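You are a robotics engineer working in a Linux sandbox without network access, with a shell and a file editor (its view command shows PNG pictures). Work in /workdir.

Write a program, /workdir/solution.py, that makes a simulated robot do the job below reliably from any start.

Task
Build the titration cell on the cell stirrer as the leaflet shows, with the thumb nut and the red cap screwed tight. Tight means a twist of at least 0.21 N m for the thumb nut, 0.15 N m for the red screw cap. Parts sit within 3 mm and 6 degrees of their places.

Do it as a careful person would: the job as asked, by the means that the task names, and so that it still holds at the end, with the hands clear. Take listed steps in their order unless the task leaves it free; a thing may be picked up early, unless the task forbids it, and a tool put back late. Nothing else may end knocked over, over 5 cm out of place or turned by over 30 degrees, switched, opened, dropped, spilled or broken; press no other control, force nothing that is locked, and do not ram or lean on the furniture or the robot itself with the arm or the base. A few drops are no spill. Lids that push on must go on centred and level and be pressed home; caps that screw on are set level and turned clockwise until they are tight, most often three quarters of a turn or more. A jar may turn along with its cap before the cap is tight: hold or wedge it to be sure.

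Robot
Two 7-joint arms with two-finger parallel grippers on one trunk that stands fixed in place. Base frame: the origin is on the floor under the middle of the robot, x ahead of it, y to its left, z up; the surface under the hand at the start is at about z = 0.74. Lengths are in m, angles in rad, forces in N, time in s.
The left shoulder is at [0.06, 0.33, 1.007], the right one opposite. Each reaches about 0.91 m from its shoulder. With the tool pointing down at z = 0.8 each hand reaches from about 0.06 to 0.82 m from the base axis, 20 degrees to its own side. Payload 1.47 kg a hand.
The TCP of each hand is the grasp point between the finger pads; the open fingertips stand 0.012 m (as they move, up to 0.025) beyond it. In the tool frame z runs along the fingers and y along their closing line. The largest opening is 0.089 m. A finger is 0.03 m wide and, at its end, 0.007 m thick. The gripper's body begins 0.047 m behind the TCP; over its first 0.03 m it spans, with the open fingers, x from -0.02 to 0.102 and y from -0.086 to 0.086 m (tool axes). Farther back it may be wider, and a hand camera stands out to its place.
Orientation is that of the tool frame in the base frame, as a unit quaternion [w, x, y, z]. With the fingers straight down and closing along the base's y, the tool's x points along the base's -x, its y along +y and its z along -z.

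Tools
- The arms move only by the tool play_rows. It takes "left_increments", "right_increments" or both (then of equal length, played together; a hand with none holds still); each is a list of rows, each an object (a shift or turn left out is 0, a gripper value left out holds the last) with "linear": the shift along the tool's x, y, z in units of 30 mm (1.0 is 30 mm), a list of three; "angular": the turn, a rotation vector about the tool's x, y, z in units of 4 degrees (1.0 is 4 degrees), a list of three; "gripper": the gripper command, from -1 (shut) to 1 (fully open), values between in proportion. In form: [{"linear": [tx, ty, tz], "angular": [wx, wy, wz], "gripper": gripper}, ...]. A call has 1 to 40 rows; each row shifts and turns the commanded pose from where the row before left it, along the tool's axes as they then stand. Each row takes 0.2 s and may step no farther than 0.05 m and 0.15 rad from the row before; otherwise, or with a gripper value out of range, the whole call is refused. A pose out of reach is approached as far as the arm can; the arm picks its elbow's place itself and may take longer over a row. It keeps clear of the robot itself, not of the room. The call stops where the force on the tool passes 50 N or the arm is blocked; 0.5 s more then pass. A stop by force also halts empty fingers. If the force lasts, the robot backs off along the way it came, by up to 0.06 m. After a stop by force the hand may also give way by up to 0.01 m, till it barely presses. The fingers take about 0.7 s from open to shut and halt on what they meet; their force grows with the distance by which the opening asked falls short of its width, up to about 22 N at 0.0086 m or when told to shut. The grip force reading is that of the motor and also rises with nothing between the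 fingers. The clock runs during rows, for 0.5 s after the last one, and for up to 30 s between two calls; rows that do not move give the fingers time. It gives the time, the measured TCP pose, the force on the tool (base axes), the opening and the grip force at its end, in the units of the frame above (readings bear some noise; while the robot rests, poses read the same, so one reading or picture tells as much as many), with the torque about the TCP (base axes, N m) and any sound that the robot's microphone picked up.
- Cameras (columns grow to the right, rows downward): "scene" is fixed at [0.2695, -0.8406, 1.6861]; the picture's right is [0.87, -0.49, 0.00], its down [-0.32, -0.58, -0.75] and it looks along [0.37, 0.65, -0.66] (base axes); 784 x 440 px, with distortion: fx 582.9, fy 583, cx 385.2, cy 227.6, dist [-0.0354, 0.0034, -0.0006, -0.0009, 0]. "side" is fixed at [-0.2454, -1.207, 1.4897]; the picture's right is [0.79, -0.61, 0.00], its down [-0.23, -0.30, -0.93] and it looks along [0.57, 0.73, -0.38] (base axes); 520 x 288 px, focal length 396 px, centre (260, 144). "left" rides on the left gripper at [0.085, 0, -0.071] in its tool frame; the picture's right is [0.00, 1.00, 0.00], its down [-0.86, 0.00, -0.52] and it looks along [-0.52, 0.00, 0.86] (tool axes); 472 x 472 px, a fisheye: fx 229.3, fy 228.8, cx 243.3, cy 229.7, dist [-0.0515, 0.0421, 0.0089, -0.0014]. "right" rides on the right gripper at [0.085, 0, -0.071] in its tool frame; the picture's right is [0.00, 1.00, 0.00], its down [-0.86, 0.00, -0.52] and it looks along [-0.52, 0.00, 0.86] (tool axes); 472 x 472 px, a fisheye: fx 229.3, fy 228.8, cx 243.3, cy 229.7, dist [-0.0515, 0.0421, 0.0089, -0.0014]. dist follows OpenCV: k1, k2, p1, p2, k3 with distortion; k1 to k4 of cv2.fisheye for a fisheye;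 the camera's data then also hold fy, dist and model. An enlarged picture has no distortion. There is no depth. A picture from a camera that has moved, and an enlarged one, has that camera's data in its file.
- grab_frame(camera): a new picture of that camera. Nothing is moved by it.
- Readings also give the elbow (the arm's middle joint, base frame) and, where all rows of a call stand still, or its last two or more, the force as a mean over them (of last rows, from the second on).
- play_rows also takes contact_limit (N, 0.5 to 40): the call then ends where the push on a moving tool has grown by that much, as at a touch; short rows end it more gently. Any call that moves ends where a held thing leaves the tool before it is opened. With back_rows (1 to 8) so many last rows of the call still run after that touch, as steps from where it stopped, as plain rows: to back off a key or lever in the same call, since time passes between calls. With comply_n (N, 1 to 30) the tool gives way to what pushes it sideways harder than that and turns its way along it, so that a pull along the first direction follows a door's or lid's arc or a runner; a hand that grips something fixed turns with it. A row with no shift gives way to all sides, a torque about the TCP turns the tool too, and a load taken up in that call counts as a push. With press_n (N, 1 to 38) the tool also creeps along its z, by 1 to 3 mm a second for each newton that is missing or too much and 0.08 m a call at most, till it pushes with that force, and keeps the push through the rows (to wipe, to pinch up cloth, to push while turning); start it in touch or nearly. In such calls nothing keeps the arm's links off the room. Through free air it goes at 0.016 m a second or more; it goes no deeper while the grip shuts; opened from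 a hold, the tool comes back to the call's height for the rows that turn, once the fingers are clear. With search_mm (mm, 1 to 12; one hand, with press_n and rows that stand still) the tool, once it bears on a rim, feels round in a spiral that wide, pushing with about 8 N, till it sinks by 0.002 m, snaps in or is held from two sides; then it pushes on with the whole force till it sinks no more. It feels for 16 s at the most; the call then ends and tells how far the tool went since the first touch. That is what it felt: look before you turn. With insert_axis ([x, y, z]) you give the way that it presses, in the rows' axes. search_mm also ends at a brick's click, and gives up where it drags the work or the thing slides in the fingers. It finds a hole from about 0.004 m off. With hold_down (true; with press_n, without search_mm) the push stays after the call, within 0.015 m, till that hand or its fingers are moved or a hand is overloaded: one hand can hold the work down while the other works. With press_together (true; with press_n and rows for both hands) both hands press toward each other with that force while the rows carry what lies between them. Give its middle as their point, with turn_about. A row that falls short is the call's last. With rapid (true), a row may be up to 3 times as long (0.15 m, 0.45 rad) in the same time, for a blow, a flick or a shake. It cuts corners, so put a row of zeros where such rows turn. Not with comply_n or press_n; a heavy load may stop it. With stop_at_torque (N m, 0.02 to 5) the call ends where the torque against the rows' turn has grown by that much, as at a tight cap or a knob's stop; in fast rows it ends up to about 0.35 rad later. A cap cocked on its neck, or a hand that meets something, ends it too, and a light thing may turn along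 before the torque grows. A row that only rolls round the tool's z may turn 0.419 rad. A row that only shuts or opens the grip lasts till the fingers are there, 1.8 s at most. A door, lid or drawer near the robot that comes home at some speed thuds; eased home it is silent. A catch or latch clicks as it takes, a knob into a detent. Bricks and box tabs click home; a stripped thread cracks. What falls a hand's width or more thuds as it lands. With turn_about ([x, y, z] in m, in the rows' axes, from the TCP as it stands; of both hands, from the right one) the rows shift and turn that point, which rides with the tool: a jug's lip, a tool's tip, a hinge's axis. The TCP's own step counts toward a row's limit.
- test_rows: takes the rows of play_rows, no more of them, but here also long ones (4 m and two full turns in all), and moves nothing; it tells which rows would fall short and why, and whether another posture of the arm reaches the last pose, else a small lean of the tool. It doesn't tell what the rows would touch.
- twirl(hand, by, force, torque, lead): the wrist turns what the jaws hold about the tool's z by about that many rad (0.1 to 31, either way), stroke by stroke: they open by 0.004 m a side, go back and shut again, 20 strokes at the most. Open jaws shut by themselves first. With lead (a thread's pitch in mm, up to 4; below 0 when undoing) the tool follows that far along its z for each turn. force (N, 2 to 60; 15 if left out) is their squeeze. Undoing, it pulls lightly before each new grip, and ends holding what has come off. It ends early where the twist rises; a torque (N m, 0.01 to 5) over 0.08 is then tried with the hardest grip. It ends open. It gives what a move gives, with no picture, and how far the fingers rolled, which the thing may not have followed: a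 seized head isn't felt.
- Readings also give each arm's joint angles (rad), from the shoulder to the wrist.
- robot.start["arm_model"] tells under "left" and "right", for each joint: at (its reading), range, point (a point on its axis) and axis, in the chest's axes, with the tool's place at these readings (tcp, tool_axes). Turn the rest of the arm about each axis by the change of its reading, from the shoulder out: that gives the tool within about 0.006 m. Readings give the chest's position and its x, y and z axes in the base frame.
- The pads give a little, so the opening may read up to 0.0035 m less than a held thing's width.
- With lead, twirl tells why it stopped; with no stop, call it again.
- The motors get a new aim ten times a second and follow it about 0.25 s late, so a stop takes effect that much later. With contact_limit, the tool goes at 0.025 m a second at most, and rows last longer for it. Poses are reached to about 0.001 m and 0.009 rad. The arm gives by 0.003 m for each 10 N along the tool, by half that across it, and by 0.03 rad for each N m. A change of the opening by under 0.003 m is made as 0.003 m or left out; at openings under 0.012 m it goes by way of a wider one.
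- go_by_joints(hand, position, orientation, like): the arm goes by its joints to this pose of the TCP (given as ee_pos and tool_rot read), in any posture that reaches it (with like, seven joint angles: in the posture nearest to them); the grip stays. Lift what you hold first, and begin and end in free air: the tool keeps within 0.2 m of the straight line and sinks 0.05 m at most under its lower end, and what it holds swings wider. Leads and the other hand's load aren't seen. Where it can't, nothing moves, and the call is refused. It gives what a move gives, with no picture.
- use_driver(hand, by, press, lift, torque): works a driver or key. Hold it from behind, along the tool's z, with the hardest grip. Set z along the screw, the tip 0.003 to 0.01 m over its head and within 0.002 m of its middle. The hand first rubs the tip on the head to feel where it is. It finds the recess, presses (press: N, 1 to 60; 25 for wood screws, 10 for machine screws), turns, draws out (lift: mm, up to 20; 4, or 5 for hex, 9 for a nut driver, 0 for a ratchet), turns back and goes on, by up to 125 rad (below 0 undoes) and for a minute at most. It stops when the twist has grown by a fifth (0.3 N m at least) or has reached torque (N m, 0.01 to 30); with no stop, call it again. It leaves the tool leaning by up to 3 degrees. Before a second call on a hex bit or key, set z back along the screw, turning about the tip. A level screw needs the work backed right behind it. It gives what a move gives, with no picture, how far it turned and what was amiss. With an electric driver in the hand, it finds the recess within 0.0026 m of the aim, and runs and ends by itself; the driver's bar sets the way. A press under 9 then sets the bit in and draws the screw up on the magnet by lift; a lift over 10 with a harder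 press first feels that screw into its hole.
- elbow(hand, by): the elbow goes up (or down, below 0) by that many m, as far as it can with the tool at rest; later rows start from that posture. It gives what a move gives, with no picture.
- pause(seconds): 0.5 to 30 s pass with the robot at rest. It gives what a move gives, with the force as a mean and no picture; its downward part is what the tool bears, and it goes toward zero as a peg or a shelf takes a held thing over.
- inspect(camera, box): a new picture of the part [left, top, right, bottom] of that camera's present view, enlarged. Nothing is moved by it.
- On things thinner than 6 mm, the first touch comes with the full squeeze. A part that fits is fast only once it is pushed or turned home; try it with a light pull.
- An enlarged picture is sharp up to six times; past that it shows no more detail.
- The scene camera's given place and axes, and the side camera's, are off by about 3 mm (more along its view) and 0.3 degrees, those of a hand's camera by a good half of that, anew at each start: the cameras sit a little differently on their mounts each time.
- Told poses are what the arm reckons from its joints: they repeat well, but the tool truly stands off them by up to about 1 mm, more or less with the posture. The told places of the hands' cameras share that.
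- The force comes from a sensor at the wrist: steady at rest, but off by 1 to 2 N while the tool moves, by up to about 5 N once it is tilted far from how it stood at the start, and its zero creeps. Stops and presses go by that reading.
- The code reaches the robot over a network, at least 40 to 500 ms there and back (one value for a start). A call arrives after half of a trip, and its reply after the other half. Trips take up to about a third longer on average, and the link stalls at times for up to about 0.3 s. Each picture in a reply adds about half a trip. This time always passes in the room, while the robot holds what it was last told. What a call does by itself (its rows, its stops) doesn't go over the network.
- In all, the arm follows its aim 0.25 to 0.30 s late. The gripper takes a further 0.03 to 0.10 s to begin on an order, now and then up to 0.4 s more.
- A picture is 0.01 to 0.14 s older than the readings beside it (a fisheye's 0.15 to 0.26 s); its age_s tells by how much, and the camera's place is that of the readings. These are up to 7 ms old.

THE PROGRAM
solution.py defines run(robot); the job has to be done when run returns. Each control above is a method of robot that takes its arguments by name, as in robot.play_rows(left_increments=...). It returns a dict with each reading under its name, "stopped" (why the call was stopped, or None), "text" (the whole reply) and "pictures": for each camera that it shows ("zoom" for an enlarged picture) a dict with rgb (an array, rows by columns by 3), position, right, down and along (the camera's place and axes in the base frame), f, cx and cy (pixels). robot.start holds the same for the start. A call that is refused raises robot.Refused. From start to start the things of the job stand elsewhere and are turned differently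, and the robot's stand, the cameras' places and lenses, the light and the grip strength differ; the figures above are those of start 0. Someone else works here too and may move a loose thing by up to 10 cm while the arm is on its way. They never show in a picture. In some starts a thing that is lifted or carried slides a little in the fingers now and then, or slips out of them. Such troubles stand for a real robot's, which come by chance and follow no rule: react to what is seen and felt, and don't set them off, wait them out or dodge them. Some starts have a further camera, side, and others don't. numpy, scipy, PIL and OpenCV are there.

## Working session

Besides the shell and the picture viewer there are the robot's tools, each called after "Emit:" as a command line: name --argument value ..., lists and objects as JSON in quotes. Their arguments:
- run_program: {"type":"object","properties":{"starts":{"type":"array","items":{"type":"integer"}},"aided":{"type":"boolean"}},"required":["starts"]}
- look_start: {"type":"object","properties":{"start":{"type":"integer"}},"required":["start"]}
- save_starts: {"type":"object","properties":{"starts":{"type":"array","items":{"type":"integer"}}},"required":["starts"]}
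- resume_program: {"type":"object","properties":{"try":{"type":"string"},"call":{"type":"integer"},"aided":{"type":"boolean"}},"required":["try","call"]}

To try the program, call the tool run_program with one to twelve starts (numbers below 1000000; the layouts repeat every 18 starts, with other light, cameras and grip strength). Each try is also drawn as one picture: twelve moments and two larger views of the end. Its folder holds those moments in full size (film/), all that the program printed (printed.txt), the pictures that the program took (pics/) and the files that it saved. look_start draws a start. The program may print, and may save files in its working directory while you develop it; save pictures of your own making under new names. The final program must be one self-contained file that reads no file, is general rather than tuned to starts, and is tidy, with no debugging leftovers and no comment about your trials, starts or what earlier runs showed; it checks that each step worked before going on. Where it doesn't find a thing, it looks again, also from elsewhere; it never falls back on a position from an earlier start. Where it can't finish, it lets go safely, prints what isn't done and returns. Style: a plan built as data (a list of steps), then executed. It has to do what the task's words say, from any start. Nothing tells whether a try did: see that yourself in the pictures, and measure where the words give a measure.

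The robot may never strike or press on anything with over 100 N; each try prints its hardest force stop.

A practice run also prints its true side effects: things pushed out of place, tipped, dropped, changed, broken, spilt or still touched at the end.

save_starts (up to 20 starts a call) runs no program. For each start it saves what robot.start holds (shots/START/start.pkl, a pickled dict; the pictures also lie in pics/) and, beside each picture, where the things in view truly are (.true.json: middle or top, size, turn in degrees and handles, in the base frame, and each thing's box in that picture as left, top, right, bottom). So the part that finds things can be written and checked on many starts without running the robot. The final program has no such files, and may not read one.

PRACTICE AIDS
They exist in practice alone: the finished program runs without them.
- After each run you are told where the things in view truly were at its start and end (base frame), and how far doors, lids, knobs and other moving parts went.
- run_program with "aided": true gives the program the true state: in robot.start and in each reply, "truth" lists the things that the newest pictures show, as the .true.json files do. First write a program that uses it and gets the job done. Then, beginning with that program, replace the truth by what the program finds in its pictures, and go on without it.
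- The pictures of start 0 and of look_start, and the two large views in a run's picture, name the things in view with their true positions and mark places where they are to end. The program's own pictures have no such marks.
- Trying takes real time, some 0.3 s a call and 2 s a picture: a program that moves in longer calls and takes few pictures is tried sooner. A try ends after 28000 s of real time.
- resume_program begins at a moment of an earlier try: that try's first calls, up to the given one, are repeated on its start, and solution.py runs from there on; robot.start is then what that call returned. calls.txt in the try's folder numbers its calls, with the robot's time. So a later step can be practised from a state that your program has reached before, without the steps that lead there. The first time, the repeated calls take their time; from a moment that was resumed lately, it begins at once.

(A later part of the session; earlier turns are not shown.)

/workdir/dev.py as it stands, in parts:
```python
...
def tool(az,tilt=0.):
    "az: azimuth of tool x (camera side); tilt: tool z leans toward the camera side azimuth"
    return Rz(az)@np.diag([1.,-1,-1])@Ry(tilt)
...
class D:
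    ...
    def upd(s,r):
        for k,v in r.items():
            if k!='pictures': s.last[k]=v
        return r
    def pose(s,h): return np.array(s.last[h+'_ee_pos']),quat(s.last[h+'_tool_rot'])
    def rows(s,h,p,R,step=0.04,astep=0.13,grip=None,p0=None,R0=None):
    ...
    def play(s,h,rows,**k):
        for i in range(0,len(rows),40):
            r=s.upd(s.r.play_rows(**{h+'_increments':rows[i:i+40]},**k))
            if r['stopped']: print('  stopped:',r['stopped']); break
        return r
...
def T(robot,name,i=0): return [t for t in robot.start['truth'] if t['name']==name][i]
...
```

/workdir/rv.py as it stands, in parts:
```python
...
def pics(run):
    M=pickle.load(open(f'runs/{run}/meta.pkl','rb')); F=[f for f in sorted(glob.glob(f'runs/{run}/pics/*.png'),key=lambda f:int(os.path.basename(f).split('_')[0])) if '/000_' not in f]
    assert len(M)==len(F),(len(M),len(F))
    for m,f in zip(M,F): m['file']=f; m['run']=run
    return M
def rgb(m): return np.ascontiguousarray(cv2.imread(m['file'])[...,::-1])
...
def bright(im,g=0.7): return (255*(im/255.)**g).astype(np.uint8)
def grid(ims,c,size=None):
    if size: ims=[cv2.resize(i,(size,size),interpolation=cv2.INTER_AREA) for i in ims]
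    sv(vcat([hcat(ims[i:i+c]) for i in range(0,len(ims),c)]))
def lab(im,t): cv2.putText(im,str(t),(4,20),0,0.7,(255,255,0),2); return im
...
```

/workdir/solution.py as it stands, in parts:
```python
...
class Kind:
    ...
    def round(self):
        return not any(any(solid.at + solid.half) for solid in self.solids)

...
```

```bash
cd /workdir; ls runs | tail -8; grep -v '^  [0-9]' runs/017_start2/log.txt | cut -c1-170; sed -n '/== fit the disc/,/== fit the lid/p' runs/017_start2/log.txt | cut -c1-190
```

```text
014_start8
014_start9
015_start13
015_start4
016_start4
017_start13
017_start2
017_start4
> 5 fingers left [0.42, 3.12, 0.21] 0.71
> 18 fingers right [0.07, 1.43, 1.22] 0.72
== fit the glass call 26
> plan glass left cost 0.3 lean 0 head -30 p[0.0, 0.0, 89.0] -> lean 0 head 80 p[0.0, 0.0, 89.0] cpu 2.0
> 31 measure glass score 0.38/0.44 moved [-1.0, -0.5] head -30 err [-0.6, 0.5, 0.0] tilt 0
> 38 measure stirrer score 0.47/0.78 moved [-1.0, 0.2] head -27 err [0.7, 2.2, -0.0] tilt 0 yaw -0.3
> 39 hold glass err [0.0, 0.5, 0.2] tilt 0
> 48 measure glass score 0.53/0.56 moved [0.8, -0.4] head -26 err [0.2, 0.8, -0.0] tilt 0
== fit the disc call 48
> plan disc left cost 1.3 lean 0 head -40 p[0.0, 0.0, 30.0] -> lean 0 head 80 p[0.0, 0.0, 30.0] cpu 2.0
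> 53 measure disc score 0.53/0.72 moved [-0.1, -2.6] head -40 err [1.0, -1.4, 0.0] tilt 0
> 62 measure glass score 0.35/0.31 moved [0.2, 0.3] head -26 err [0.4, 1.0, -0.0] tilt 0
> 63 hold disc err [1.8, -0.3, 0.1] tilt 0
> 71 measure disc score 0.52/0.54 moved [-7.8, 5.2] head -26 err [0.6, 0.2, -0.0] tilt 0
== fit the lid call 71
> plan lid left cost 0.3 lean 0 head 70 p[0.0, -27.0, 47.0] -> lean 0 head 70 p[0.0, -27.0, 47.0] cpu 1.6
> 76 measure lid score 0.32/0.50 moved [-2.3, -1.4] head -6 err [-0.7, 0.1, 0.0] tilt 0 yaw -0.4
> 83 measure stirrer score 0.27/0.39 moved [-1.5, 0.0] head -36 err [-0.8, 2.2, -0.0] tilt 0 yaw -0.3
> 84 hold lid err [-1.0, 1.0, 0.4] tilt 0 yaw -1.4
> 93 measure lid score 0.43/0.71 moved [0.3, -1.1] head -36 err [-0.5, 0.1, -0.0] tilt 0 yaw 0.1
== fit the thumb nut call 93
> plan thumb nut left cost 1.1 lean 5 head -50 p[-1.4, 1.7, 28.6] -> lean 5 head 80 p[-0.4, -2.1, 28.6] cpu 1.4
> 98 measure thumb nut score 0.70/0.90 moved [-1.5, -1.8] head -50 err [-0.3, 0.9, 0.0] tilt 0
> 106 measure lid score 0.45/0.64 moved [1.0, 0.0] head -26 err [0.4, 0.1, -0.0] tilt 0 yaw -0.0
> 107 hold thumb nut err [0.2, -0.2, 0.9] tilt 0
> 116 measure thumb nut score 0.75/0.97 moved [0.7, -0.6] head -26 err [0.2, -0.3, -0.0] tilt 0
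== screw the thumb nut tight call 116
> strokes thumb nut left cost 1.9 lean 10 head 140 p[3.3, -2.8, 29.7] stroke 2.09 cpu 0.7
> 120 measure thumb nut score 0.79/0.96 moved [1.7, 0.9] head 34 err [2.0, 0.6, -0.0] tilt 0
Traceback (most recent call last):
  File "solution.py", line 1037, in run
    try: _run(_Spy(robot))
         ~~~~^^^^^^^^^^^^^
  File "solution.py", line 963, in run
    step(job)
    ~~~~^^^^^
  File "solution.py", line 1029, in g
    def g(s,*a,**k): _S['step']=str(s); _log('==',s,'call',_S['n']); return f(s,*a,**k)
                                                                            ~^^^^^^^^^^
  File "solution.py", line 937, in __call__
    raise Trouble(f"the {name} does not get tight")
<run_path>.Trouble: the thumb nut does not get tight

== fit the disc call 48
> plan disc left cost 1.3 lean 0 head -40 p[0.0, 0.0, 30.0] -> lean 0 head 80 p[0.0, 0.0, 30.0] cpu 2.0
  49 t76 l play1 {'grip': 30.0} p[580.6, 27.5, 918.5] d[0.3, 0.1, -0.1] F[-0.2, -0.1, -0.4] T[0.01, -0.03, 0.0] w29.5/0 j3 0.02  
  50 t77 l go_b  p[524.6, -129.8, 945.3] d F[0.1, -0.6, 0.1] T[0.08, 0.03, 0.0] w29.5/0 j3 0.00  
  51 t78 l go_b  p[524.5, -130.0, 796.1] d F[0.1, -0.2, -0.2] T[0.03, 0.01, 0.0] w29.5/0 j3 0.01  
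  52 t79 l paus  p[524.4, -129.8, 795.9] d[0.3, -0.0, -0.1] F[-0.2, -0.1, 0.0] T[0.02, -0.02, 0.01] w29.5/0 j3 0.01  
> 53 measure disc score 0.53/0.72 moved [-0.1, -2.6] head -40 err [1.0, -1.4, 0.0] tilt 0
  54 t81 l play2 {'contact_limit': 8} p[524.1, -132.0, 779.8] d[0.1, 0.4, -0.2] F[0.0, -0.2, -0.3] T[0.05, 0.0, 0.0] w29.5/0 j3 0.01  
  55 t82 l play4 {'contact_limit': 6.0} p[524.6, -132.8, 770.4] d[0.6, -0.4, 0.4] F[-0.1, -0.2, 0.0] T[0.03, -0.02, 0.0] w29.5/0 j3 0.01  
  56 t83 l play1 {'grip': 0.0} p[524.6, -132.7, 770.3] d[0.6, -0.3, 0.3] F[-0.2, -0.1, -0.1] T[0.02, -0.02, 0.0] w19.5/28 j3 0.01  
  57 t84 l play3  p[524.2, -132.6, 790.4] d[0.2, -0.2, 0.4] F[-0.3, -0.1, -0.5] T[0.01, -0.04, -0.01] w19.5/28 j3 0.02  
  58 t86 l go_b  p[488.8, -97.5, 890.8] d F[-0.1, 0.0, -0.3] T[0.01, -0.02, 0.0] w19.5/27 j3 0.03  
  59 t88 l go_b  p[580.5, 26.5, 950.7] d F[-0.2, -0.3, -0.3] T[0.04, -0.03, 0.01] w19.5/28 j3 0.02  
  60 t90 l go_b  p[581.4, 26.5, 922.5] d F[-0.2, -0.3, 0.0] T[0.04, -0.03, 0.0] w19.5/28 j3 0.02  
  61 t91 l paus  p[581.3, 26.4, 922.4] d[0.1, -0.4, 0.4] F[-0.3, -0.3, -0.2] T[0.03, -0.05, 0.0] w19.5/28 j3 0.02  
> 62 measure glass score 0.35/0.31 moved [0.2, 0.3] head -26 err [0.4, 1.0, -0.0] tilt 0
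> 63 hold disc err [1.8, -0.3, 0.1] tilt 0
  64 t92 l go_b  p[582.3, 26.9, 922.2] d F[-0.3, -0.2, -0.2] T[0.04, -0.05, 0.0] w19.5/28 j3 0.02  
  65 t93 l play1 {'contact_limit': 6} p[582.5, 26.5, 917.0] d[0.5, -0.2, 0.7] F[0.0, -0.1, 0.2] T[0.01, -0.01, 0.0] w19.5/28 j3 0.02  
  66 t97 l play16 {'contact_limit': 5.0} p[582.0, 26.6, 870.0] d[0.0, -0.1, 0.7] F[-0.1, -0.2, 0.2] T[0.03, -0.02, 0.01] w19.5/28 j3 0.02  
  67 t98 l play1 {'grip': 25.0} p[582.0, 26.7, 870.3] d[0.0, -0.0, 1.0] F[-0.1, -0.1, 0.0] T[0.02, -0.01, 0.0] w25.3/0 j3 0.02  
  68 t100 l play7  p[581.7, 26.8, 925.2] d[-0.3, 0.1, 0.9] F[-0.4, 0.1, -0.3] T[-0.02, -0.05, 0.0] w25.3/0 j3 0.02  
  69 t101 l go_b  p[581.9, 26.6, 924.2] d F[-0.2, -0.1, -0.1] T[0.01, -0.03, 0.0] w25.3/0 j3 0.02  
  70 t102 l paus  p[581.9, 26.6, 924.2] d[-0.1, -0.1, -0.1] F[-0.2, -0.1, -0.1] T[0.01, -0.03, 0.0] w25.3/0 j3 0.02  
> 71 measure disc score 0.52/0.54 moved [-7.8, 5.2] head -26 err [0.6, 0.2, -0.0] tilt 0
== fit the lid call 71
```

```bash
cd /workdir; for s in 4 13; do grep -v '^  [0-9]' runs/017_start$s/log.txt | grep -v '^ ' | cut -c1-150; sed -n '/== fit the disc/,/== fit the lid/p' runs/017_start$s/log.txt | tail -7| cut -c1-160; done; cat > t.py <<'E'
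from rv import *
ims=[]
for r in ('017_start2','017_start4','017_start13'):
    M=pics(r)
    for m in M:
        if m['step']=='fit the disc' and ('check_hold' in m['why'] or ('measure' in m['why'] and m['why'][-3]=='__call__' )): ims.append(lab(bright(rgb(m)),m['n']))
    print([ (m['n'],m['why'][-4:]) for m in M if m['step']=='fit the disc'])
grid(ims,3,400)
E
python t.py
```

```text
> 5 fingers left [-1.31, 0.3, 2.37] 0.71
> 18 fingers right [2.95, 0.52, 0.97] 0.67
== fit the glass call 26
> plan glass right cost 0.3 lean 0 head 50 p[0.0, 0.0, 89.0] -> lean 0 head -90 p[0.0, 0.0, 89.0] cpu 2.0
> 30 measure glass score 0.60/0.80 moved [0.4, 0.5] head 50 err [0.6, 1.6, 0.0] tilt 0
> 37 measure stirrer score 0.42/0.69 moved [-0.0, -2.4] head 25 err [0.4, -0.3, 0.0] tilt 0 yaw 0.7
> 38 hold glass err [0.6, 0.2, 0.0] tilt 0
> 47 measure glass score 0.43/0.44 moved [0.3, 0.8] head 25 err [2.1, 0.7, 0.0] tilt 0
== fit the disc call 47
> plan disc left cost 1.3 lean 0 head -20 p[0.0, 0.0, 30.0] -> lean 0 head -170 p[0.0, 0.0, 30.0] cpu 1.9
> 52 measure disc score 0.53/0.74 moved [2.1, -1.8] head -20 err [1.7, -0.1, 0.0] tilt 0
> 60 measure glass score 0.45/0.56 moved [-2.7, -0.5] head -55 err [-0.6, 0.3, 0.0] tilt 0
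> 61 hold disc err [1.0, -1.3, 0.1] tilt 0
> 69 measure disc score 0.47/0.49 moved [1.7, 4.7] head -55 err [-0.9, -0.1, 0.0] tilt 0
== fit the lid call 69
> plan lid left cost 0.6 lean 0 head -170 p[0.0, -27.0, 47.0] -> lean 0 head -170 p[0.0, -27.0, 47.0] cpu 1.6
> 74 measure lid score 0.18/0.32 moved [-0.7, 0.2] head 90 err [-2.0, 2.2, 0.0] tilt 0 yaw 2.0
> SEEK lid [450.9, 305.5, 740.0] err [-0.3, 1.7, 0.0] tilt 0 yaw -0.1
> plan lid left cost 0.6 lean 0 head -170 p[0.0, -27.0, 47.0] -> lean 0 head -170 p[0.0, -27.0, 47.0] cpu 1.5
> 81 measure lid score 0.17/0.33 moved [-1.6, 0.6] head 91 err [-1.9, 2.3, 0.0] tilt 0 yaw 1.7
> SEEK lid [450.8, 305.7, 740.0] err [-0.4, 1.9, 0.0] tilt 0 yaw -0.1
> plan lid left cost 0.6 lean 0 head -170 p[0.0, -27.0, 47.0] -> lean 0 head -170 p[0.0, -27.0, 47.0] cpu 1.6
> 88 measure lid score 0.18/0.32 moved [-1.5, 0.3] head 91 err [-2.0, 2.2, 0.0] tilt 0 yaw 1.9
> SEEK lid [450.7, 305.7, 740.0] err [-0.5, 1.9, 0.0] tilt 0 yaw 0.1
> plan lid left cost 0.6 lean 0 head -170 p[0.0, -27.0, 47.0] -> lean 0 head -170 p[0.0, -27.0, 47.0] cpu 1.4
> 95 measure lid score 0.18/0.32 moved [-1.5, 0.4] head 91 err [-2.1, 2.2, 0.0] tilt 0 yaw 2.0
> SEEK lid [450.9, 305.9, 740.0] err [-0.3, 2.1, 0.0] tilt 0 yaw -0.3
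Traceback (most recent call last):
<run_path>.Trouble: the lid does not stay where it is seen

  64 t91 l play16 {'contact_limit': 5.0} p[399.9, -141.6, 868.7] d[-0.7, 0.3, -0.1] F[0.0, 0.0, 0.2] T[0.01, 0.01, -0.01] w20.0/28 j3 0.03  
  65 t92 l play1 {'grip': 25.0} p[399.8, -141.6, 868.9] d[-0.8, 0.3, 0.1] F[0.0, 0.0, 0.3] T[0.0, 0.0, 0.0] w24.3/0 j3 0.03  
  66 t94 l play7  p[399.9, -141.8, 924.9] d[-0.7, 0.1, 1.1] F[0.0, 0.0, 0.1] T[-0.01, 0.01, 0.0] w24.3/0 j3 0.04  
  67 t95 l go_b  p[400.0, -142.0, 923.8] d F[0.0, 0.0, 0.1] T[0.01, 0.0, 0.0] w24.3/0 j3 0.04  
  68 t96 l paus  p[400.0, -142.0, 924.0] d[-0.6, -0.1, 0.2] F[0.1, 0.0, 0.2] T[-0.01, 0.01, 0.0] w24.3/0 j3 0.04  
> 69 measure disc score 0.47/0.49 moved [1.7, 4.7] head -55 err [-0.9, -0.1, 0.0] tilt 0
== fit the lid call 69
> 5 fingers left [-1.0, 0.84, 0.6] 0.65
> 18 fingers right [1.75, 1.15, -0.7] 0.69
== fit the glass call 26
> plan glass left cost 0.4 lean 0 head 0 p[0.0, 0.0, 89.0] -> lean 0 head 70 p[0.0, 0.0, 89.0] cpu 1.5
> 30 measure glass score 0.48/0.45 moved [0.5, -0.2] head -0 err [0.5, -0.2, 0.0] tilt 0
> 37 measure stirrer score 0.37/0.71 moved [-1.5, 0.7] head -25 err [-1.1, 1.3, 0.0] tilt 0 yaw 0.2
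> 38 hold glass err [0.9, 0.3, 3.4] tilt 0
> 49 measure glass score 0.52/0.54 moved [0.3, -1.3] head -24 err [0.2, -0.4, 0.0] tilt 0
== fit the disc call 49
> plan disc right cost 1.3 lean 0 head 50 p[0.0, 0.0, 30.0] -> lean 0 head 130 p[0.0, 0.0, 30.0] cpu 2.3
> 56 measure disc score 0.50/0.68 moved [1.8, 2.5] head 50 err [1.4, 3.7, 0.0] tilt 0
> 64 measure glass score 0.29/0.28 moved [0.7, 1.4] head 35 err [0.9, 1.0, 0.0] tilt 0
> 65 hold disc err [3.4, 2.6, -0.0] tilt 1
> 73 measure disc score 0.06/0.10 moved [-3.5, 2.9] head 35 err [-4.6, -2.1, 0.0] tilt 0
== fit the lid call 73
> plan lid left cost 0.5 lean 0 head 80 p[0.0, -27.0, 47.0] -> lean 0 head 80 p[0.0, -27.0, 47.0] cpu 1.3
> 78 measure lid score 0.29/0.45 moved [-2.2, -0.6] head -7 err [-1.5, 0.4, 0.0] tilt 0 yaw -0.8
> 86 measure stirrer score 0.19/0.30 moved [1.3, -3.5] head -15 err [0.2, -2.2, 0.0] tilt 0 yaw 2.7
! seek Trouble: the stirrer is not to be seen
Traceback (most recent call last):
<run_path>.Trouble: the stirrer is not to be seen

  68 t128 r play16 {'contact_limit': 5.0} p[483.7, -8.0, 869.4] d[0.0, 0.2, 0.3] F[-0.4, 0.2, 0.0] T[-0.04, -0.06, 0.0] w20.0/28 j3 0.02  
  69 t129 r play1 {'grip': 25.0} p[483.6, -8.0, 869.5] d[-0.1, 0.2, 0.4] F[-0.5, 0.2, 0.0] T[-0.04, -0.09, 0.0] w24.4/0 j3 0.02  
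  70 t131 r play7  p[483.4, -8.0, 925.0] d[-0.3, 0.2, 0.9] F[-0.4, 0.1, -0.1] T[-0.02, -0.06, 0.0] w24.4/0 j3 0.02  
  71 t132 r go_b  p[483.4, -8.1, 923.8] d F[-0.8, 0.1, 0.1] T[-0.02, -0.12, 0.0] w24.4/0 j3 0.02  
  72 t133 r paus  p[483.4, -8.1, 924.0] d[-0.3, 0.1, -0.1] F[-0.3, 0.2, -0.2] T[-0.04, -0.05, 0.0] w24.4/0 j3 0.02  
> 73 measure disc score 0.06/0.10 moved [-3.5, 2.9] head 35 err [-4.6, -2.1, 0.0] tilt 0
== fit the lid call 73
[(53, ['g', 'measure', 'look', 'call']), (62, ['g', 'measure', 'look', 'call']), (63, ['g', 'check_hold', 'look', 'call']), (71, ['g', 'measure', 'look', 'call'])]
[(52, ['g', 'measure', 'look', 'call']), (60, ['g', 'measure', 'look', 'call']), (61, ['g', 'check_hold', 'look', 'call']), (69, ['g', 'measure', 'look', 'call'])]
[(56, ['g', 'measure', 'look', 'call']), (64, ['g', 'measure', 'look', 'call']), (65, ['g', 'check_hold', 'look', 'call']), (73, ['g', 'measure', 'look', 'call'])]
```

```bash
cd /workdir; cat > t.py <<'E'
from rv import *
ims=[]
for r in ('017_start2','017_start4','017_start13'):
    M=[m for m in pics(r) if m['step']=='fit the disc']
    for m in M: ims.append(lab(bright(rgb(m)),m['n']))
grid(ims,4,380)
E
python t.py
```

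```text
(no output)
```

View /workdir/v/a.png

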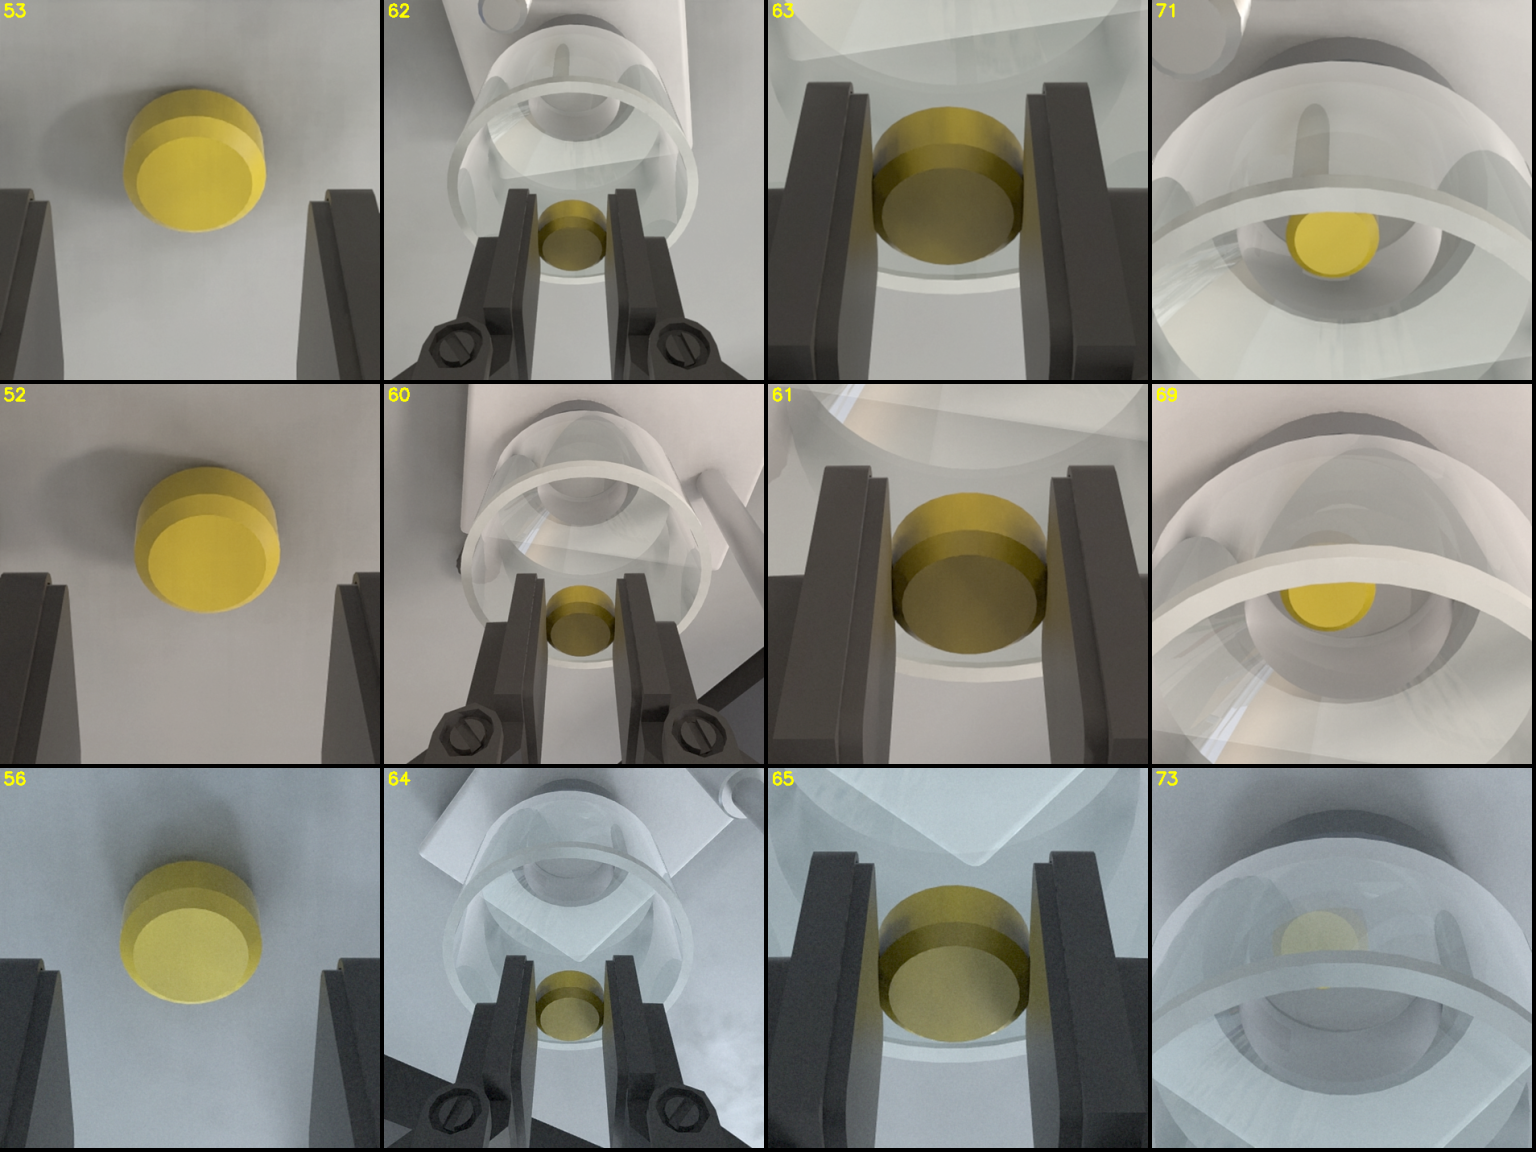

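```bash
cd /workdir; cat dev.py | cut -c1-220; ls runs/017_start2; sed -n 55,70p runs/017_start2/calls.txt | cut -c1-150
```

```text
import numpy as np, pickle, cv2
from scipy.spatial.transform import Rotation as Rot
def quat(q): return Rot.from_quat([q[1],q[2],q[3],q[0]]).as_matrix()
def toq(R):
    q=Rot.from_matrix(R).as_quat(); return [float(q[3]),float(q[0]),float(q[1]),float(q[2])]
def Rz(a): return Rot.from_rotvec([0,0,a]).as_matrix()
def Ry(a): return Rot.from_rotvec([0,a,0]).as_matrix()
def Rx(a): return Rot.from_rotvec([a,0,0]).as_matrix()
def tool(az,tilt=0.):
    "az: azimuth of tool x (camera side); tilt: tool z leans toward the camera side azimuth"
    return Rz(az)@np.diag([1.,-1,-1])@Ry(tilt)
CAM=np.array([0.085,0,-0.071])
class D:
    def __init__(s,robot):
        s.r=robot; s.last=dict(robot.start); s.n=0; s.log=[]
    def upd(s,r):
        for k,v in r.items():
            if k!='pictures': s.last[k]=v
        return r
    def pose(s,h): return np.array(s.last[h+'_ee_pos']),quat(s.last[h+'_tool_rot'])
    def rows(s,h,p,R,step=0.04,astep=0.13,grip=None,p0=None,R0=None):
        if p0 is None: p0,R0=s.pose(h)
        rv=Rot.from_matrix(R0.T@R).as_rotvec()
        n=max(1,int(np.ceil(max(np.linalg.norm(p-p0)/step,np.linalg.norm(rv)/astep))))
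        out=[];Rk=R0
        for i in range(n):
            row={'linear':list(map(float,Rk.T@(p-p0)/n/0.03)),'angular':list(map(float,rv/n/np.radians(4)))}
            if grip is not None: row['gripper']=grip
            out.append(row);Rk=Rk@Rot.from_rotvec(rv/n).as_matrix()
        return out
    def play(s,h,rows,**k):
        for i in range(0,len(rows),40):
            r=s.upd(s.r.play_rows(**{h+'_increments':rows[i:i+40]},**k))
            if r['stopped']: print('  stopped:',r['stopped']); break
        return r
    def move(s,h,p,R=None,step=0.04,astep=0.13,grip=None,**k):
        p=np.array(p,float)
        if R is None: R=s.pose(h)[1]
        r=s.play(h,s.rows(h,p,R,step,astep,grip),**k)
        q,Q=s.pose(h)
        print(h,'move',np.round(p,4),'err',np.round((q-p)*1e3,1),round(float(np.degrees(Rot.from_matrix(R.T@Q).magnitude())),2),'F',s.last[h+'_wrist_force'],'w',s.last[h+'_width'],s.last[h+'_finger_force'],'t',s.last['ti
        return r
    def joints(s,h,p,R,like=None):
        k={} if like is None else {'like':list(map(float,like))}
        r=s.upd(s.r.go_by_joints(hand=h,position=list(map(float,p)),orientation=toq(R),**k))
        q,Q=s.pose(h)
        print(h,'joints',np.round(p,4),'err',np.round((q-p)*1e3,1),s.last[h+'_joint angles'],r['stopped'],'t',s.last['time_s'])
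        return r
    def grip(s,h,w,n=2):
        g=float(np.clip(w/0.089*2-1,-1,1))
        r=s.play(h,[{'gripper':g}]*n); print(h,'grip',w,'->',s.last[h+'_width'],s.last[h+'_finger_force']); return r
    def cam(s,h):
        p,R=s.pose(h); a=np.radians(31.06)
        return p+R@CAM, R@np.array([[0,1,0],[-np.cos(a),0,-np.sin(a)],[-np.sin(a),0,np.cos(a)]]).T
    def pix(s,h,P):
        if h in('scene','side'):
            c=s.r.start['pictures'][h]; v=np.array([c['right'],c['down'],c['along']])@(np.array(P)-c['position'])
            return np.array([c['cx']+c['f']*v[0]/v[2],c['cy']+c['f']*v[1]/v[2]])
        c,A=s.cam(h); v=A.T@(np.array(P)-c); r=np.hypot(v[0],v[1]); t=np.arctan2(r,v[2])
        td=t*(1-0.0515*t**2+0.0421*t**4+0.0089*t**6-0.0014*t**8)
        return np.array([243.3+229.3*td*v[0]/r,229.7+228.8*td*v[1]/r])
    def zoom(s,h,P,half,name=None):
        u,v=s.pix(h,P); hh=half*440/784 if h=='scene' else half
        r=s.r.inspect(camera=h,box=[int(u-half),int(v-hh),int(u+half),int(v+hh)])
        pic=r['pictures']['zoom']; s.save(pic,name,h,r); return pic
    def frame(s,h,name=None):
        r=s.r.grab_frame(camera=h); pic=r['pictures'][h]; s.save(pic,name,h,r); return pic
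    def save(s,pic,name,h,r):
        if name:
            pic=dict(pic); pic['cam']=h; pic['truth']=r.get('truth')
            if h in('left','right'): pic['tcp']=s.pose(h); pic['width']=s.last[h+'_width']
            pickle.dump(pic,open(name+'.pkl','wb'))
    def view(s,h,P,az,elev,dist,joints=True,like=None):
        "camera on azimuth az from P, elev above the horizon, looking at P"
        tilt=np.radians(31.06)-(np.pi/2-elev)
        R=tool(az,tilt); c=np.array(P)+dist*np.array([np.cos(az)*np.cos(elev),np.sin(az)*np.cos(elev),np.sin(elev)])
        return s.joints(h,c-R@CAM,R,like) if joints else s.move(h,c-R@CAM,R)
def T(robot,name,i=0): return [t for t in robot.start['truth'] if t['name']==name][i]
def tip(w): return 0.025-0.055*(1-np.sqrt(1-((w/2-0.0095)/0.055)**2))
def pick(d,h,xy,ztip,dia,az,up=0.12,margin=0.012,tilt=0):
    R=tool(az,tilt); z=ztip+tip(dia); p=np.array([xy[0],xy[1],z])
    d.move(h,[xy[0],xy[1],1.0],R,grip=float(min(1,(dia+margin)/0.089*2-1)))
    d.move(h,p+[0,0,0.025],R); d.move(h,p,R,step=0.006)
    d.grip(h,0,1); d.move(h,p+[0,0,0.03],R,step=0.008); d.move(h,[xy[0],xy[1],1.0],R)
    return p,R
def put(d,h,p,R,dia,margin=0.012):
    d.move(h,[p[0],p[1],1.0],R); d.move(h,p+[0,0,0.03],R); d.move(h,p+[0,0,0.0005],R,step=0.005,contact_limit=6)
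    d.grip(h,min(0.089,dia+margin),2); d.move(h,[p[0],p[1],1.0],R)
def short(r): return ' | '.join(l for l in r['text'].split('\n') if not l.startswith(('left_','right_','chest','time_s','left joints','right joints','stopped in','stops so')))
def state(d,h,tag,r=None):
    print('   ',tag,'p',d.last[h+'_ee_pos'],'F',d.last[h+'_wrist_force'],'T',d.last[h+'_wrist_torque'],'w',d.last[h+'_width'],d.last[h+'_finger_force'],'t',d.last['time_s'],short(r) if r else '')
def truth(d,name,cam='scene'):
    r=d.r.grab_frame(camera=cam)
    for t in r['truth']:
        if t['name']==name: print('    TRUTH',t)
def fine(d,h,p,R):
    d.move(h,p,R)
    for i in range(3):
        e=np.array(p)-d.pose(h)[0]
        if np.linalg.norm(e[:2])<0.0004: break
        d.play(h,[{'linear':list(map(float,R.T@e/0.03))},{}]); print('      fine',np.round((d.pose(h)[0]-p)*1e3,1))
def down(d,h,dz,lim,step=0.002):
    n=int(np.ceil(dz/step)); r=d.play(h,[{'linear':[0,0,dz/n/0.03]}]*n,contact_limit=lim); state(d,h,'down',r); return r
def press(d,h,f,n=8,**k):
    r=d.play(h,[{}]*n,press_n=f,**k); state(d,h,f'press {f}',r); return r
def release(d,h,w,up=1.03):
    d.grip(h,w,2); state(d,h,'released'); p,R=d.pose(h); d.move(h,p+[0,0,0.02],R,step=0.007); d.move(h,[p[0],p[1],up],R)
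def skew_rot(axis,a):
    K=np.array([[0,-axis[2],axis[1]],[axis[2],0,-axis[0]],[-axis[1],axis[0],0]])
    return np.eye(3)+np.sin(a)[:,None,None]*K+(1-np.cos(a))[:,None,None]*(K@K)
class Kin:
    def __init__(s,m,chest=(0,0,1.007)):
        s.q0=np.array(m['at']); s.pt=np.array(m['point'])+chest; s.ax=np.array(m['axis']); s.ax/=np.linalg.norm(s.ax,axis=1)[:,None]
        s.tcp=np.array(m['tcp'])+chest; s.R0=Rot.from_matrix(np.array(m['tool_axes']).T).as_matrix(); s.rng=np.array(m['range'])
    def fk(s,q):
        q=np.atleast_2d(q); R=np.tile(np.eye(3),(len(q),1,1)); t=np.zeros((len(q),3)); P=[];A=[]
        for j in range(7):
            P.append(R@s.pt[j]+t); A.append(R@s.ax[j]); R=R@skew_rot(s.ax[j],q[:,j]-s.q0[j]); t=P[-1]-R@s.pt[j]
        return R@s.tcp+t,R@s.R0,np.stack(P,1),np.stack(A,1)
    def ik(s,p,R):
        p=np.atleast_2d(p); R=np.reshape(R,(-1,3,3)); w=p-0.247*R[:,:,2]-s.pt[0]
        q=np.tile([0,0.2,0,1.6,0,1.2,0.],(len(p),1)); q[:,0]=np.arctan2(w[:,1],w[:,0])*s.ax[0,2]
        for it in range(25):
            pp,RR,P,A=s.fk(q); e=np.hstack([p-pp,0.25*Rot.from_matrix(R@RR.transpose(0,2,1)).as_rotvec()])
            if it==0:
                x=np.einsum('nji,nj->ni',RR,R[:,:,0]); q[:,6]=np.arctan2(x[:,1],x[:,0])*np.sign(np.sum(A[:,6]*RR[:,:,2],1)); continue
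            J=np.concatenate([np.cross(A,pp[:,None]-P),0.25*A],2).transpose(0,2,1); J[:,:,2]=0
            dq=(J.transpose(0,2,1)@np.linalg.solve(J@J.transpose(0,2,1)+1e-4*np.eye(6),e[...,None]))[...,0]
            q+=dq*np.minimum(1,0.4/np.abs(dq).max(1,keepdims=True).clip(1e-9))
        q[:,6]=(q[:,6]+np.pi)%(2*np.pi)-np.pi
        return q,np.linalg.norm(e,axis=1)
import json
MODEL=json.loads('''{"left": {"at": [0.82135, -0.19478, -0.32428, 1.98095, -0.06423, 1.346, -2.6241], "range": [[-3.05433, 3.05433], [-2.02458, 2.05949], [-3.05433, 3.05433], [-0.05236, 3.15905], [-3.05433, 3.05433], [-1
KIN={h:Kin(MODEL[h]) for h in MODEL}
def go(d,h,p,R):
    q,e=KIN[h].ik(np.array(p,float),R); print('    ik',np.round(q[0],2),round(float(e[0]),4)); return d.joints(h,np.array(p,float),R,q[0])
def pick(d,h,xy,ztip,dia,az,up=0.12,margin=0.012,tilt=0,zup=1.0):
    R=tool(az,tilt); z=ztip+tip(dia); p=np.array([xy[0],xy[1],z])
    go(d,h,[xy[0],xy[1],zup],R)
    d.move(h,p+[0,0,0.025+max(0,0.04-dia)],R,grip=float(min(1,(dia+margin)/0.089*2-1))); d.move(h,p,R,step=0.008)
    d.grip(h,0,1); d.move(h,p+[0,0,0.03],R,step=0.008); d.move(h,[xy[0],xy[1],zup],R); print('    q',d.last[h+'_joint angles'])
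    return p,R
calls.txt
film
film.png
log.txt
meta.pkl
pics
printed.txt
solution.py
55 82.2 s play_rows
56 83.3 s play_rows
57 84.5 s play_rows
58 86.1 s go_by_joints
59 88.0 s go_by_joints
60 89.7 s go_by_joints
61 90.8 s pause
62 90.9 s inspect
63 91.1 s inspect
64 92.0 s go_by_joints
65 92.9 s play_rows
66 96.7 s play_rows
67 97.8 s play_rows
68 99.8 s play_rows
69 100.7 s go_by_joints
70 101.8 s pause
```

```bash
cd /workdir; cat > x1.py <<'E'
import builtins
LOG=open('log.txt','w')
def print(*a): builtins.print(*a,file=LOG,flush=True)
def run(robot):
    d=D(robot); h='left'; p0,R=d.pose(h); R=tool(np.arctan2(R[1,0],R[0,0]))
    def tr():
        r=robot.inspect(camera=h,box=[180,200,300,320]); t=[t for t in r['truth'] if t['name']=='stirring disc'][0]; return np.array(t['centre']),t['tilt'],t['foot_top_z']
    def mv(p,step=0.02): d.play(h,d.rows(h,np.array(p),R,step))
    def gr(w,n=1): d.play(h,[{'gripper':float(w/0.089*2-1)}]*n)
    for H,w,low in [(45,25,5),(45,25,5),(45,32,5),(45,32,5),(45,22.5,5),(45,22.5,5),(45,25,2),(45,25,2),(45,32,2),(45,32,2),(45,25,7),(45,25,7),(25,25,5),(25,25,5),(10,25,5),(10,25,5)]:
        if d.last[h+'_width']>0.021:
            c=tr()[0]; gr(0.034); mv([c[0],c[1],0.80]); mv([c[0],c[1],0.74+low*1e-3+0.025],0.006); gr(0); low0=low
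        z=d.pose(h)[0][2]; mv([p0[0],p0[1],0.74+low*1e-3+0.025+H*1e-3],0.012); d.upd(robot.pause(seconds=0.5))
        a=tr(); gr(w*1e-3); d.upd(robot.pause(seconds=0.5)); b=tr()
        print(H,w,low,'held',np.round(R.T@(a[0]-d.pose(h)[0])*1e3,1),a[1],'moved(tool)',np.round((R.T@(b[0]-a[0]))[:2]*1e3,1),b[1],b[2])
E
cat dev.py x1.py > solution.py
```

```text
(no output)
```

Emit:
resume_program --try "017_start2" --call 57 --aided true

```text
start 2: the program ran to its end; ended at 266 s after 171 calls; force stops 0; side effects: kc nut is still touched; picture: runs/018_start2/film.png
truly, at the start (base frame, m): cell stirrer middle [0.597, 0.02, 0.831], turned -106.0 degrees; glass cell body middle [0.441, 0.115, 0.79], turned 175.0 degrees; stirring disc middle [0.523, -0.131, 0.745], turned -29.0 degrees; cell lid middle [0.661, 0.195, 0.76], turned -76.0 degrees; rubber septum middle [0.638, -0.289, 0.774], turned -77.0 degrees; wide joint sleeve middle [0.61, -0.172, 0.772], turned -77.0 degrees; narrow joint sleeve middle [0.619, -0.211, 0.772], turned -77.0 degrees; narrow joint sleeve middle [0.629, -0.25, 0.772], turned -77.0 degrees; generator electrode middle [0.678, -0.12, 0.785], turned 57.0 degrees; orange drying tube middle [0.67, -0.199, 0.793], turned -77.0 degrees; black indicator electrode middle [0.679, -0.238, 0.796], turned -77.0 degrees; gas inlet tube middle [0.688, -0.277, 0.794], turned -77.0 degrees; thumb nut middle [0.547, -0.188, 0.748], turned -61.0 degrees; red screw cap middle [0.382, -0.087, 0.751], turned -180.0 degrees; electrode holder middle [0.649, -0.225, 0.757], turned -77.0 degrees; turntable knob middle [0.5, -0.495, 0.748], turned 90.0 degrees
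truly, at the end (base frame, m): cell stirrer middle [0.597, 0.02, 0.831], turned -106.0 degrees; glass cell body middle [0.581, 0.026, 0.832], turned 178.0 degrees; stirring disc middle [0.525, -0.133, 0.745], turned -83.0 degrees; cell lid middle [0.661, 0.195, 0.76], turned -76.0 degrees; rubber septum middle [0.628, -0.34, 0.774], turned -66.0 degrees; wide joint sleeve middle [0.577, -0.232, 0.772], turned -64.0 degrees; narrow joint sleeve middle [0.594, -0.268, 0.772], turned -66.0 degrees; narrow joint sleeve middle [0.611, -0.304, 0.772], turned -66.0 degrees; generator electrode middle [0.678, -0.12, 0.785], turned 57.0 degrees; orange drying tube middle [0.641, -0.246, 0.793], turned -66.0 degrees; black indicator electrode middle [0.659, -0.282, 0.796], turned -66.0 degrees; gas inlet tube middle [0.676, -0.318, 0.794], turned -66.0 degrees; thumb nut middle [0.543, -0.106, 0.748], turned -148.0 degrees; red screw cap middle [0.382, -0.087, 0.751], turned -180.0 degrees; electrode holder middle [0.627, -0.275, 0.757], turned -65.0 degrees; cell leaflet middle [0.864, -0.037, 0.873], turned -94.0 degrees
```

```bash
cd /workdir; cat $(ls -d runs/* | tail -1)/log.txt
```

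```text
45 25 5 held [-1.9 -0.1 25.1] 0 moved(tool) [-0.5 -2.2] 0 [0.74, 0.751]
45 25 5 held [ 0.  -0.1 22.8] 0 moved(tool) [ 2.2 15.1] 180 [0.74, 0.751]
45 32 5 held [ 0.2 -0.3 25. ] 180 moved(tool) [-11.6  43.7] 0 [0.74, 0.751]
45 32 5 held [ 0.8  0.3 24. ] 0 moved(tool) [-1.5  9.1] 90 [0.738, 0.763]
45 22.5 5 held [-0.3 -0.3 20.8] 90 moved(tool) [-48.4 188.1] 90 [0.736, 0.764]
45 22.5 5 held [-47.7 193.7  53.6] 90 moved(tool) [0. 0.] 90 [0.736, 0.764]
45 25 2 held [-0.4 -0.  17.3] 90 moved(tool) [0. 0.] 90 [0.736, 0.764]
45 25 2 held [ 0.2 -0.1 16.9] 90 moved(tool) [0. 0.] 90 [0.736, 0.764]
45 32 2 held [ 1.7  0.6 16.3] 90 moved(tool) [81.5 10. ] 180 [0.74, 0.751]
45 32 2 held [82.  15.  66.2] 180 moved(tool) [0. 0.] 180 [0.74, 0.751]
45 25 7 held [81.5 15.  72.1] 180 moved(tool) [0. 0.] 180 [0.74, 0.751]
45 25 7 held [81.2 15.7 71.4] 180 moved(tool) [0. 0.] 180 [0.74, 0.751]
25 25 5 held [79.  24.7 49. ] 180 moved(tool) [0. 0.] 180 [0.74, 0.751]
25 25 5 held [64.6 40.2 53.9] 180 moved(tool) [0. 0.] 180 [0.74, 0.751]
  stopped: stopped in row 1 (left hand): the held thing left the tool; the commanded pose is now the measured one
10 25 5 held [61.1 29.6 34.4] 180 moved(tool) [0. 0.] 180 [0.74, 0.751]
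10 25 5 held [-0.2  0.4 25.3] 179 moved(tool) [1.4 0.1] 180 [0.74, 0.751]
```

```bash
cd /workdir; python - <<'E'
import cv2,json,glob
im=cv2.imread('runs/017_start2/film.png'); print(im.shape)
print(glob.glob('runs/017_start2/film/*')); print(glob.glob('shots/2/*'),glob.glob('shots/2/pics/*'))
t=json.load(open(glob.glob('shots/2/pics/*scene*.true.json')[0]))
print(type(t), t.keys() if isinstance(t,dict) else '')
L=t if isinstance(t,list) else list(t.values())[0]
print([x for x in L if 'disc' in x['name']])
E
```

```text
(1000, 1280, 3)
['runs/017_start2/film/01_46s.png', 'runs/017_start2/film/08_580s.png', 'runs/017_start2/film/06_308s.png', 'runs/017_start2/film/11_951s.png', 'runs/017_start2/film/10_838s.png', 'runs/017_start2/film/03_119s.png', 'runs/017_start2/film/09_715s.png', 'runs/017_start2/film/04_172s.png', 'runs/017_start2/film/00_0s.png', 'runs/017_start2/film/02_81s.png', 'runs/017_start2/film/05_249s.png', 'runs/017_start2/film/07_423s.png']
['shots/2/start.pkl', 'shots/2/pics'] ['shots/2/pics/000_scene.png', 'shots/2/pics/000_left.json', 'shots/2/pics/000_left.png', 'shots/2/pics/000_side.true.json', 'shots/2/pics/000_scene.json', 'shots/2/pics/000_scene.true.json', 'shots/2/pics/000_right.true.json', 'shots/2/pics/000_right.png', 'shots/2/pics/000_left.true.json', 'shots/2/pics/000_side.json', 'shots/2/pics/000_right.json', 'shots/2/pics/000_side.png']
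<class 'dict'> dict_keys(['time_s', 'things'])Traceback (most recent call last):
  File "<stdin>", line 7, in <module>
TypeError: 'float' object is not iterable
```

View /workdir/start0/pics/000_scene.png

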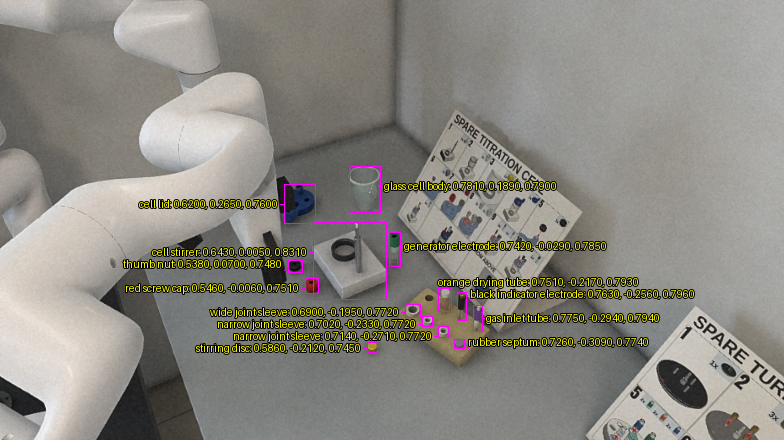

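```bash
cd /workdir; cat > x2.py <<'E'
import builtins
def print(*a):
    if a and a[0]=='@': builtins.print(*a[1:])
def run(robot):
    d=D(robot); h='left'; p0,R=d.pose(h); R=tool(np.arctan2(R[1,0],R[0,0]))
    def tr(name='stirring disc'):
        r=robot.inspect(camera=h,box=[150,150,330,330]); t=[t for t in r['truth'] if t['name']==name][0]; return np.array(t['centre']),t['tilt'],t['foot_top_z'],t['yaw']
    def gr(w,n=1): d.play(h,[{'gripper':float(w/0.089*2-1)}]*n); print('@',w,d.last[h+'_width'],d.last[h+'_finger_force'],d.last[h+'_wrist_force'])
    g=tr('glass cell body')[0]; a=tr(); e=(g-a[0])*[1,1,0]
    d.play(h,d.rows(h,p0+e+[0,0,-DEEPER],R,0.003),contact_limit=3); d.upd(robot.pause(seconds=0.5))
    for w in SEQ[:-1]: gr(w)
    a=tr(); gr(SEQ[-1]); d.upd(robot.pause(seconds=0.5)); b=tr()
    print('@','from',np.round(R.T@(a[0]-g)*1e3,1)[:2],a[1:],'to',np.round(R.T@(b[0]-g)*1e3,1)[:2],b[1:])
E
(cat dev.py x2.py; echo "DEEPER=0.008; SEQ=[0.0185,0.0217]") > solution.py
```

```text
(no output)
```

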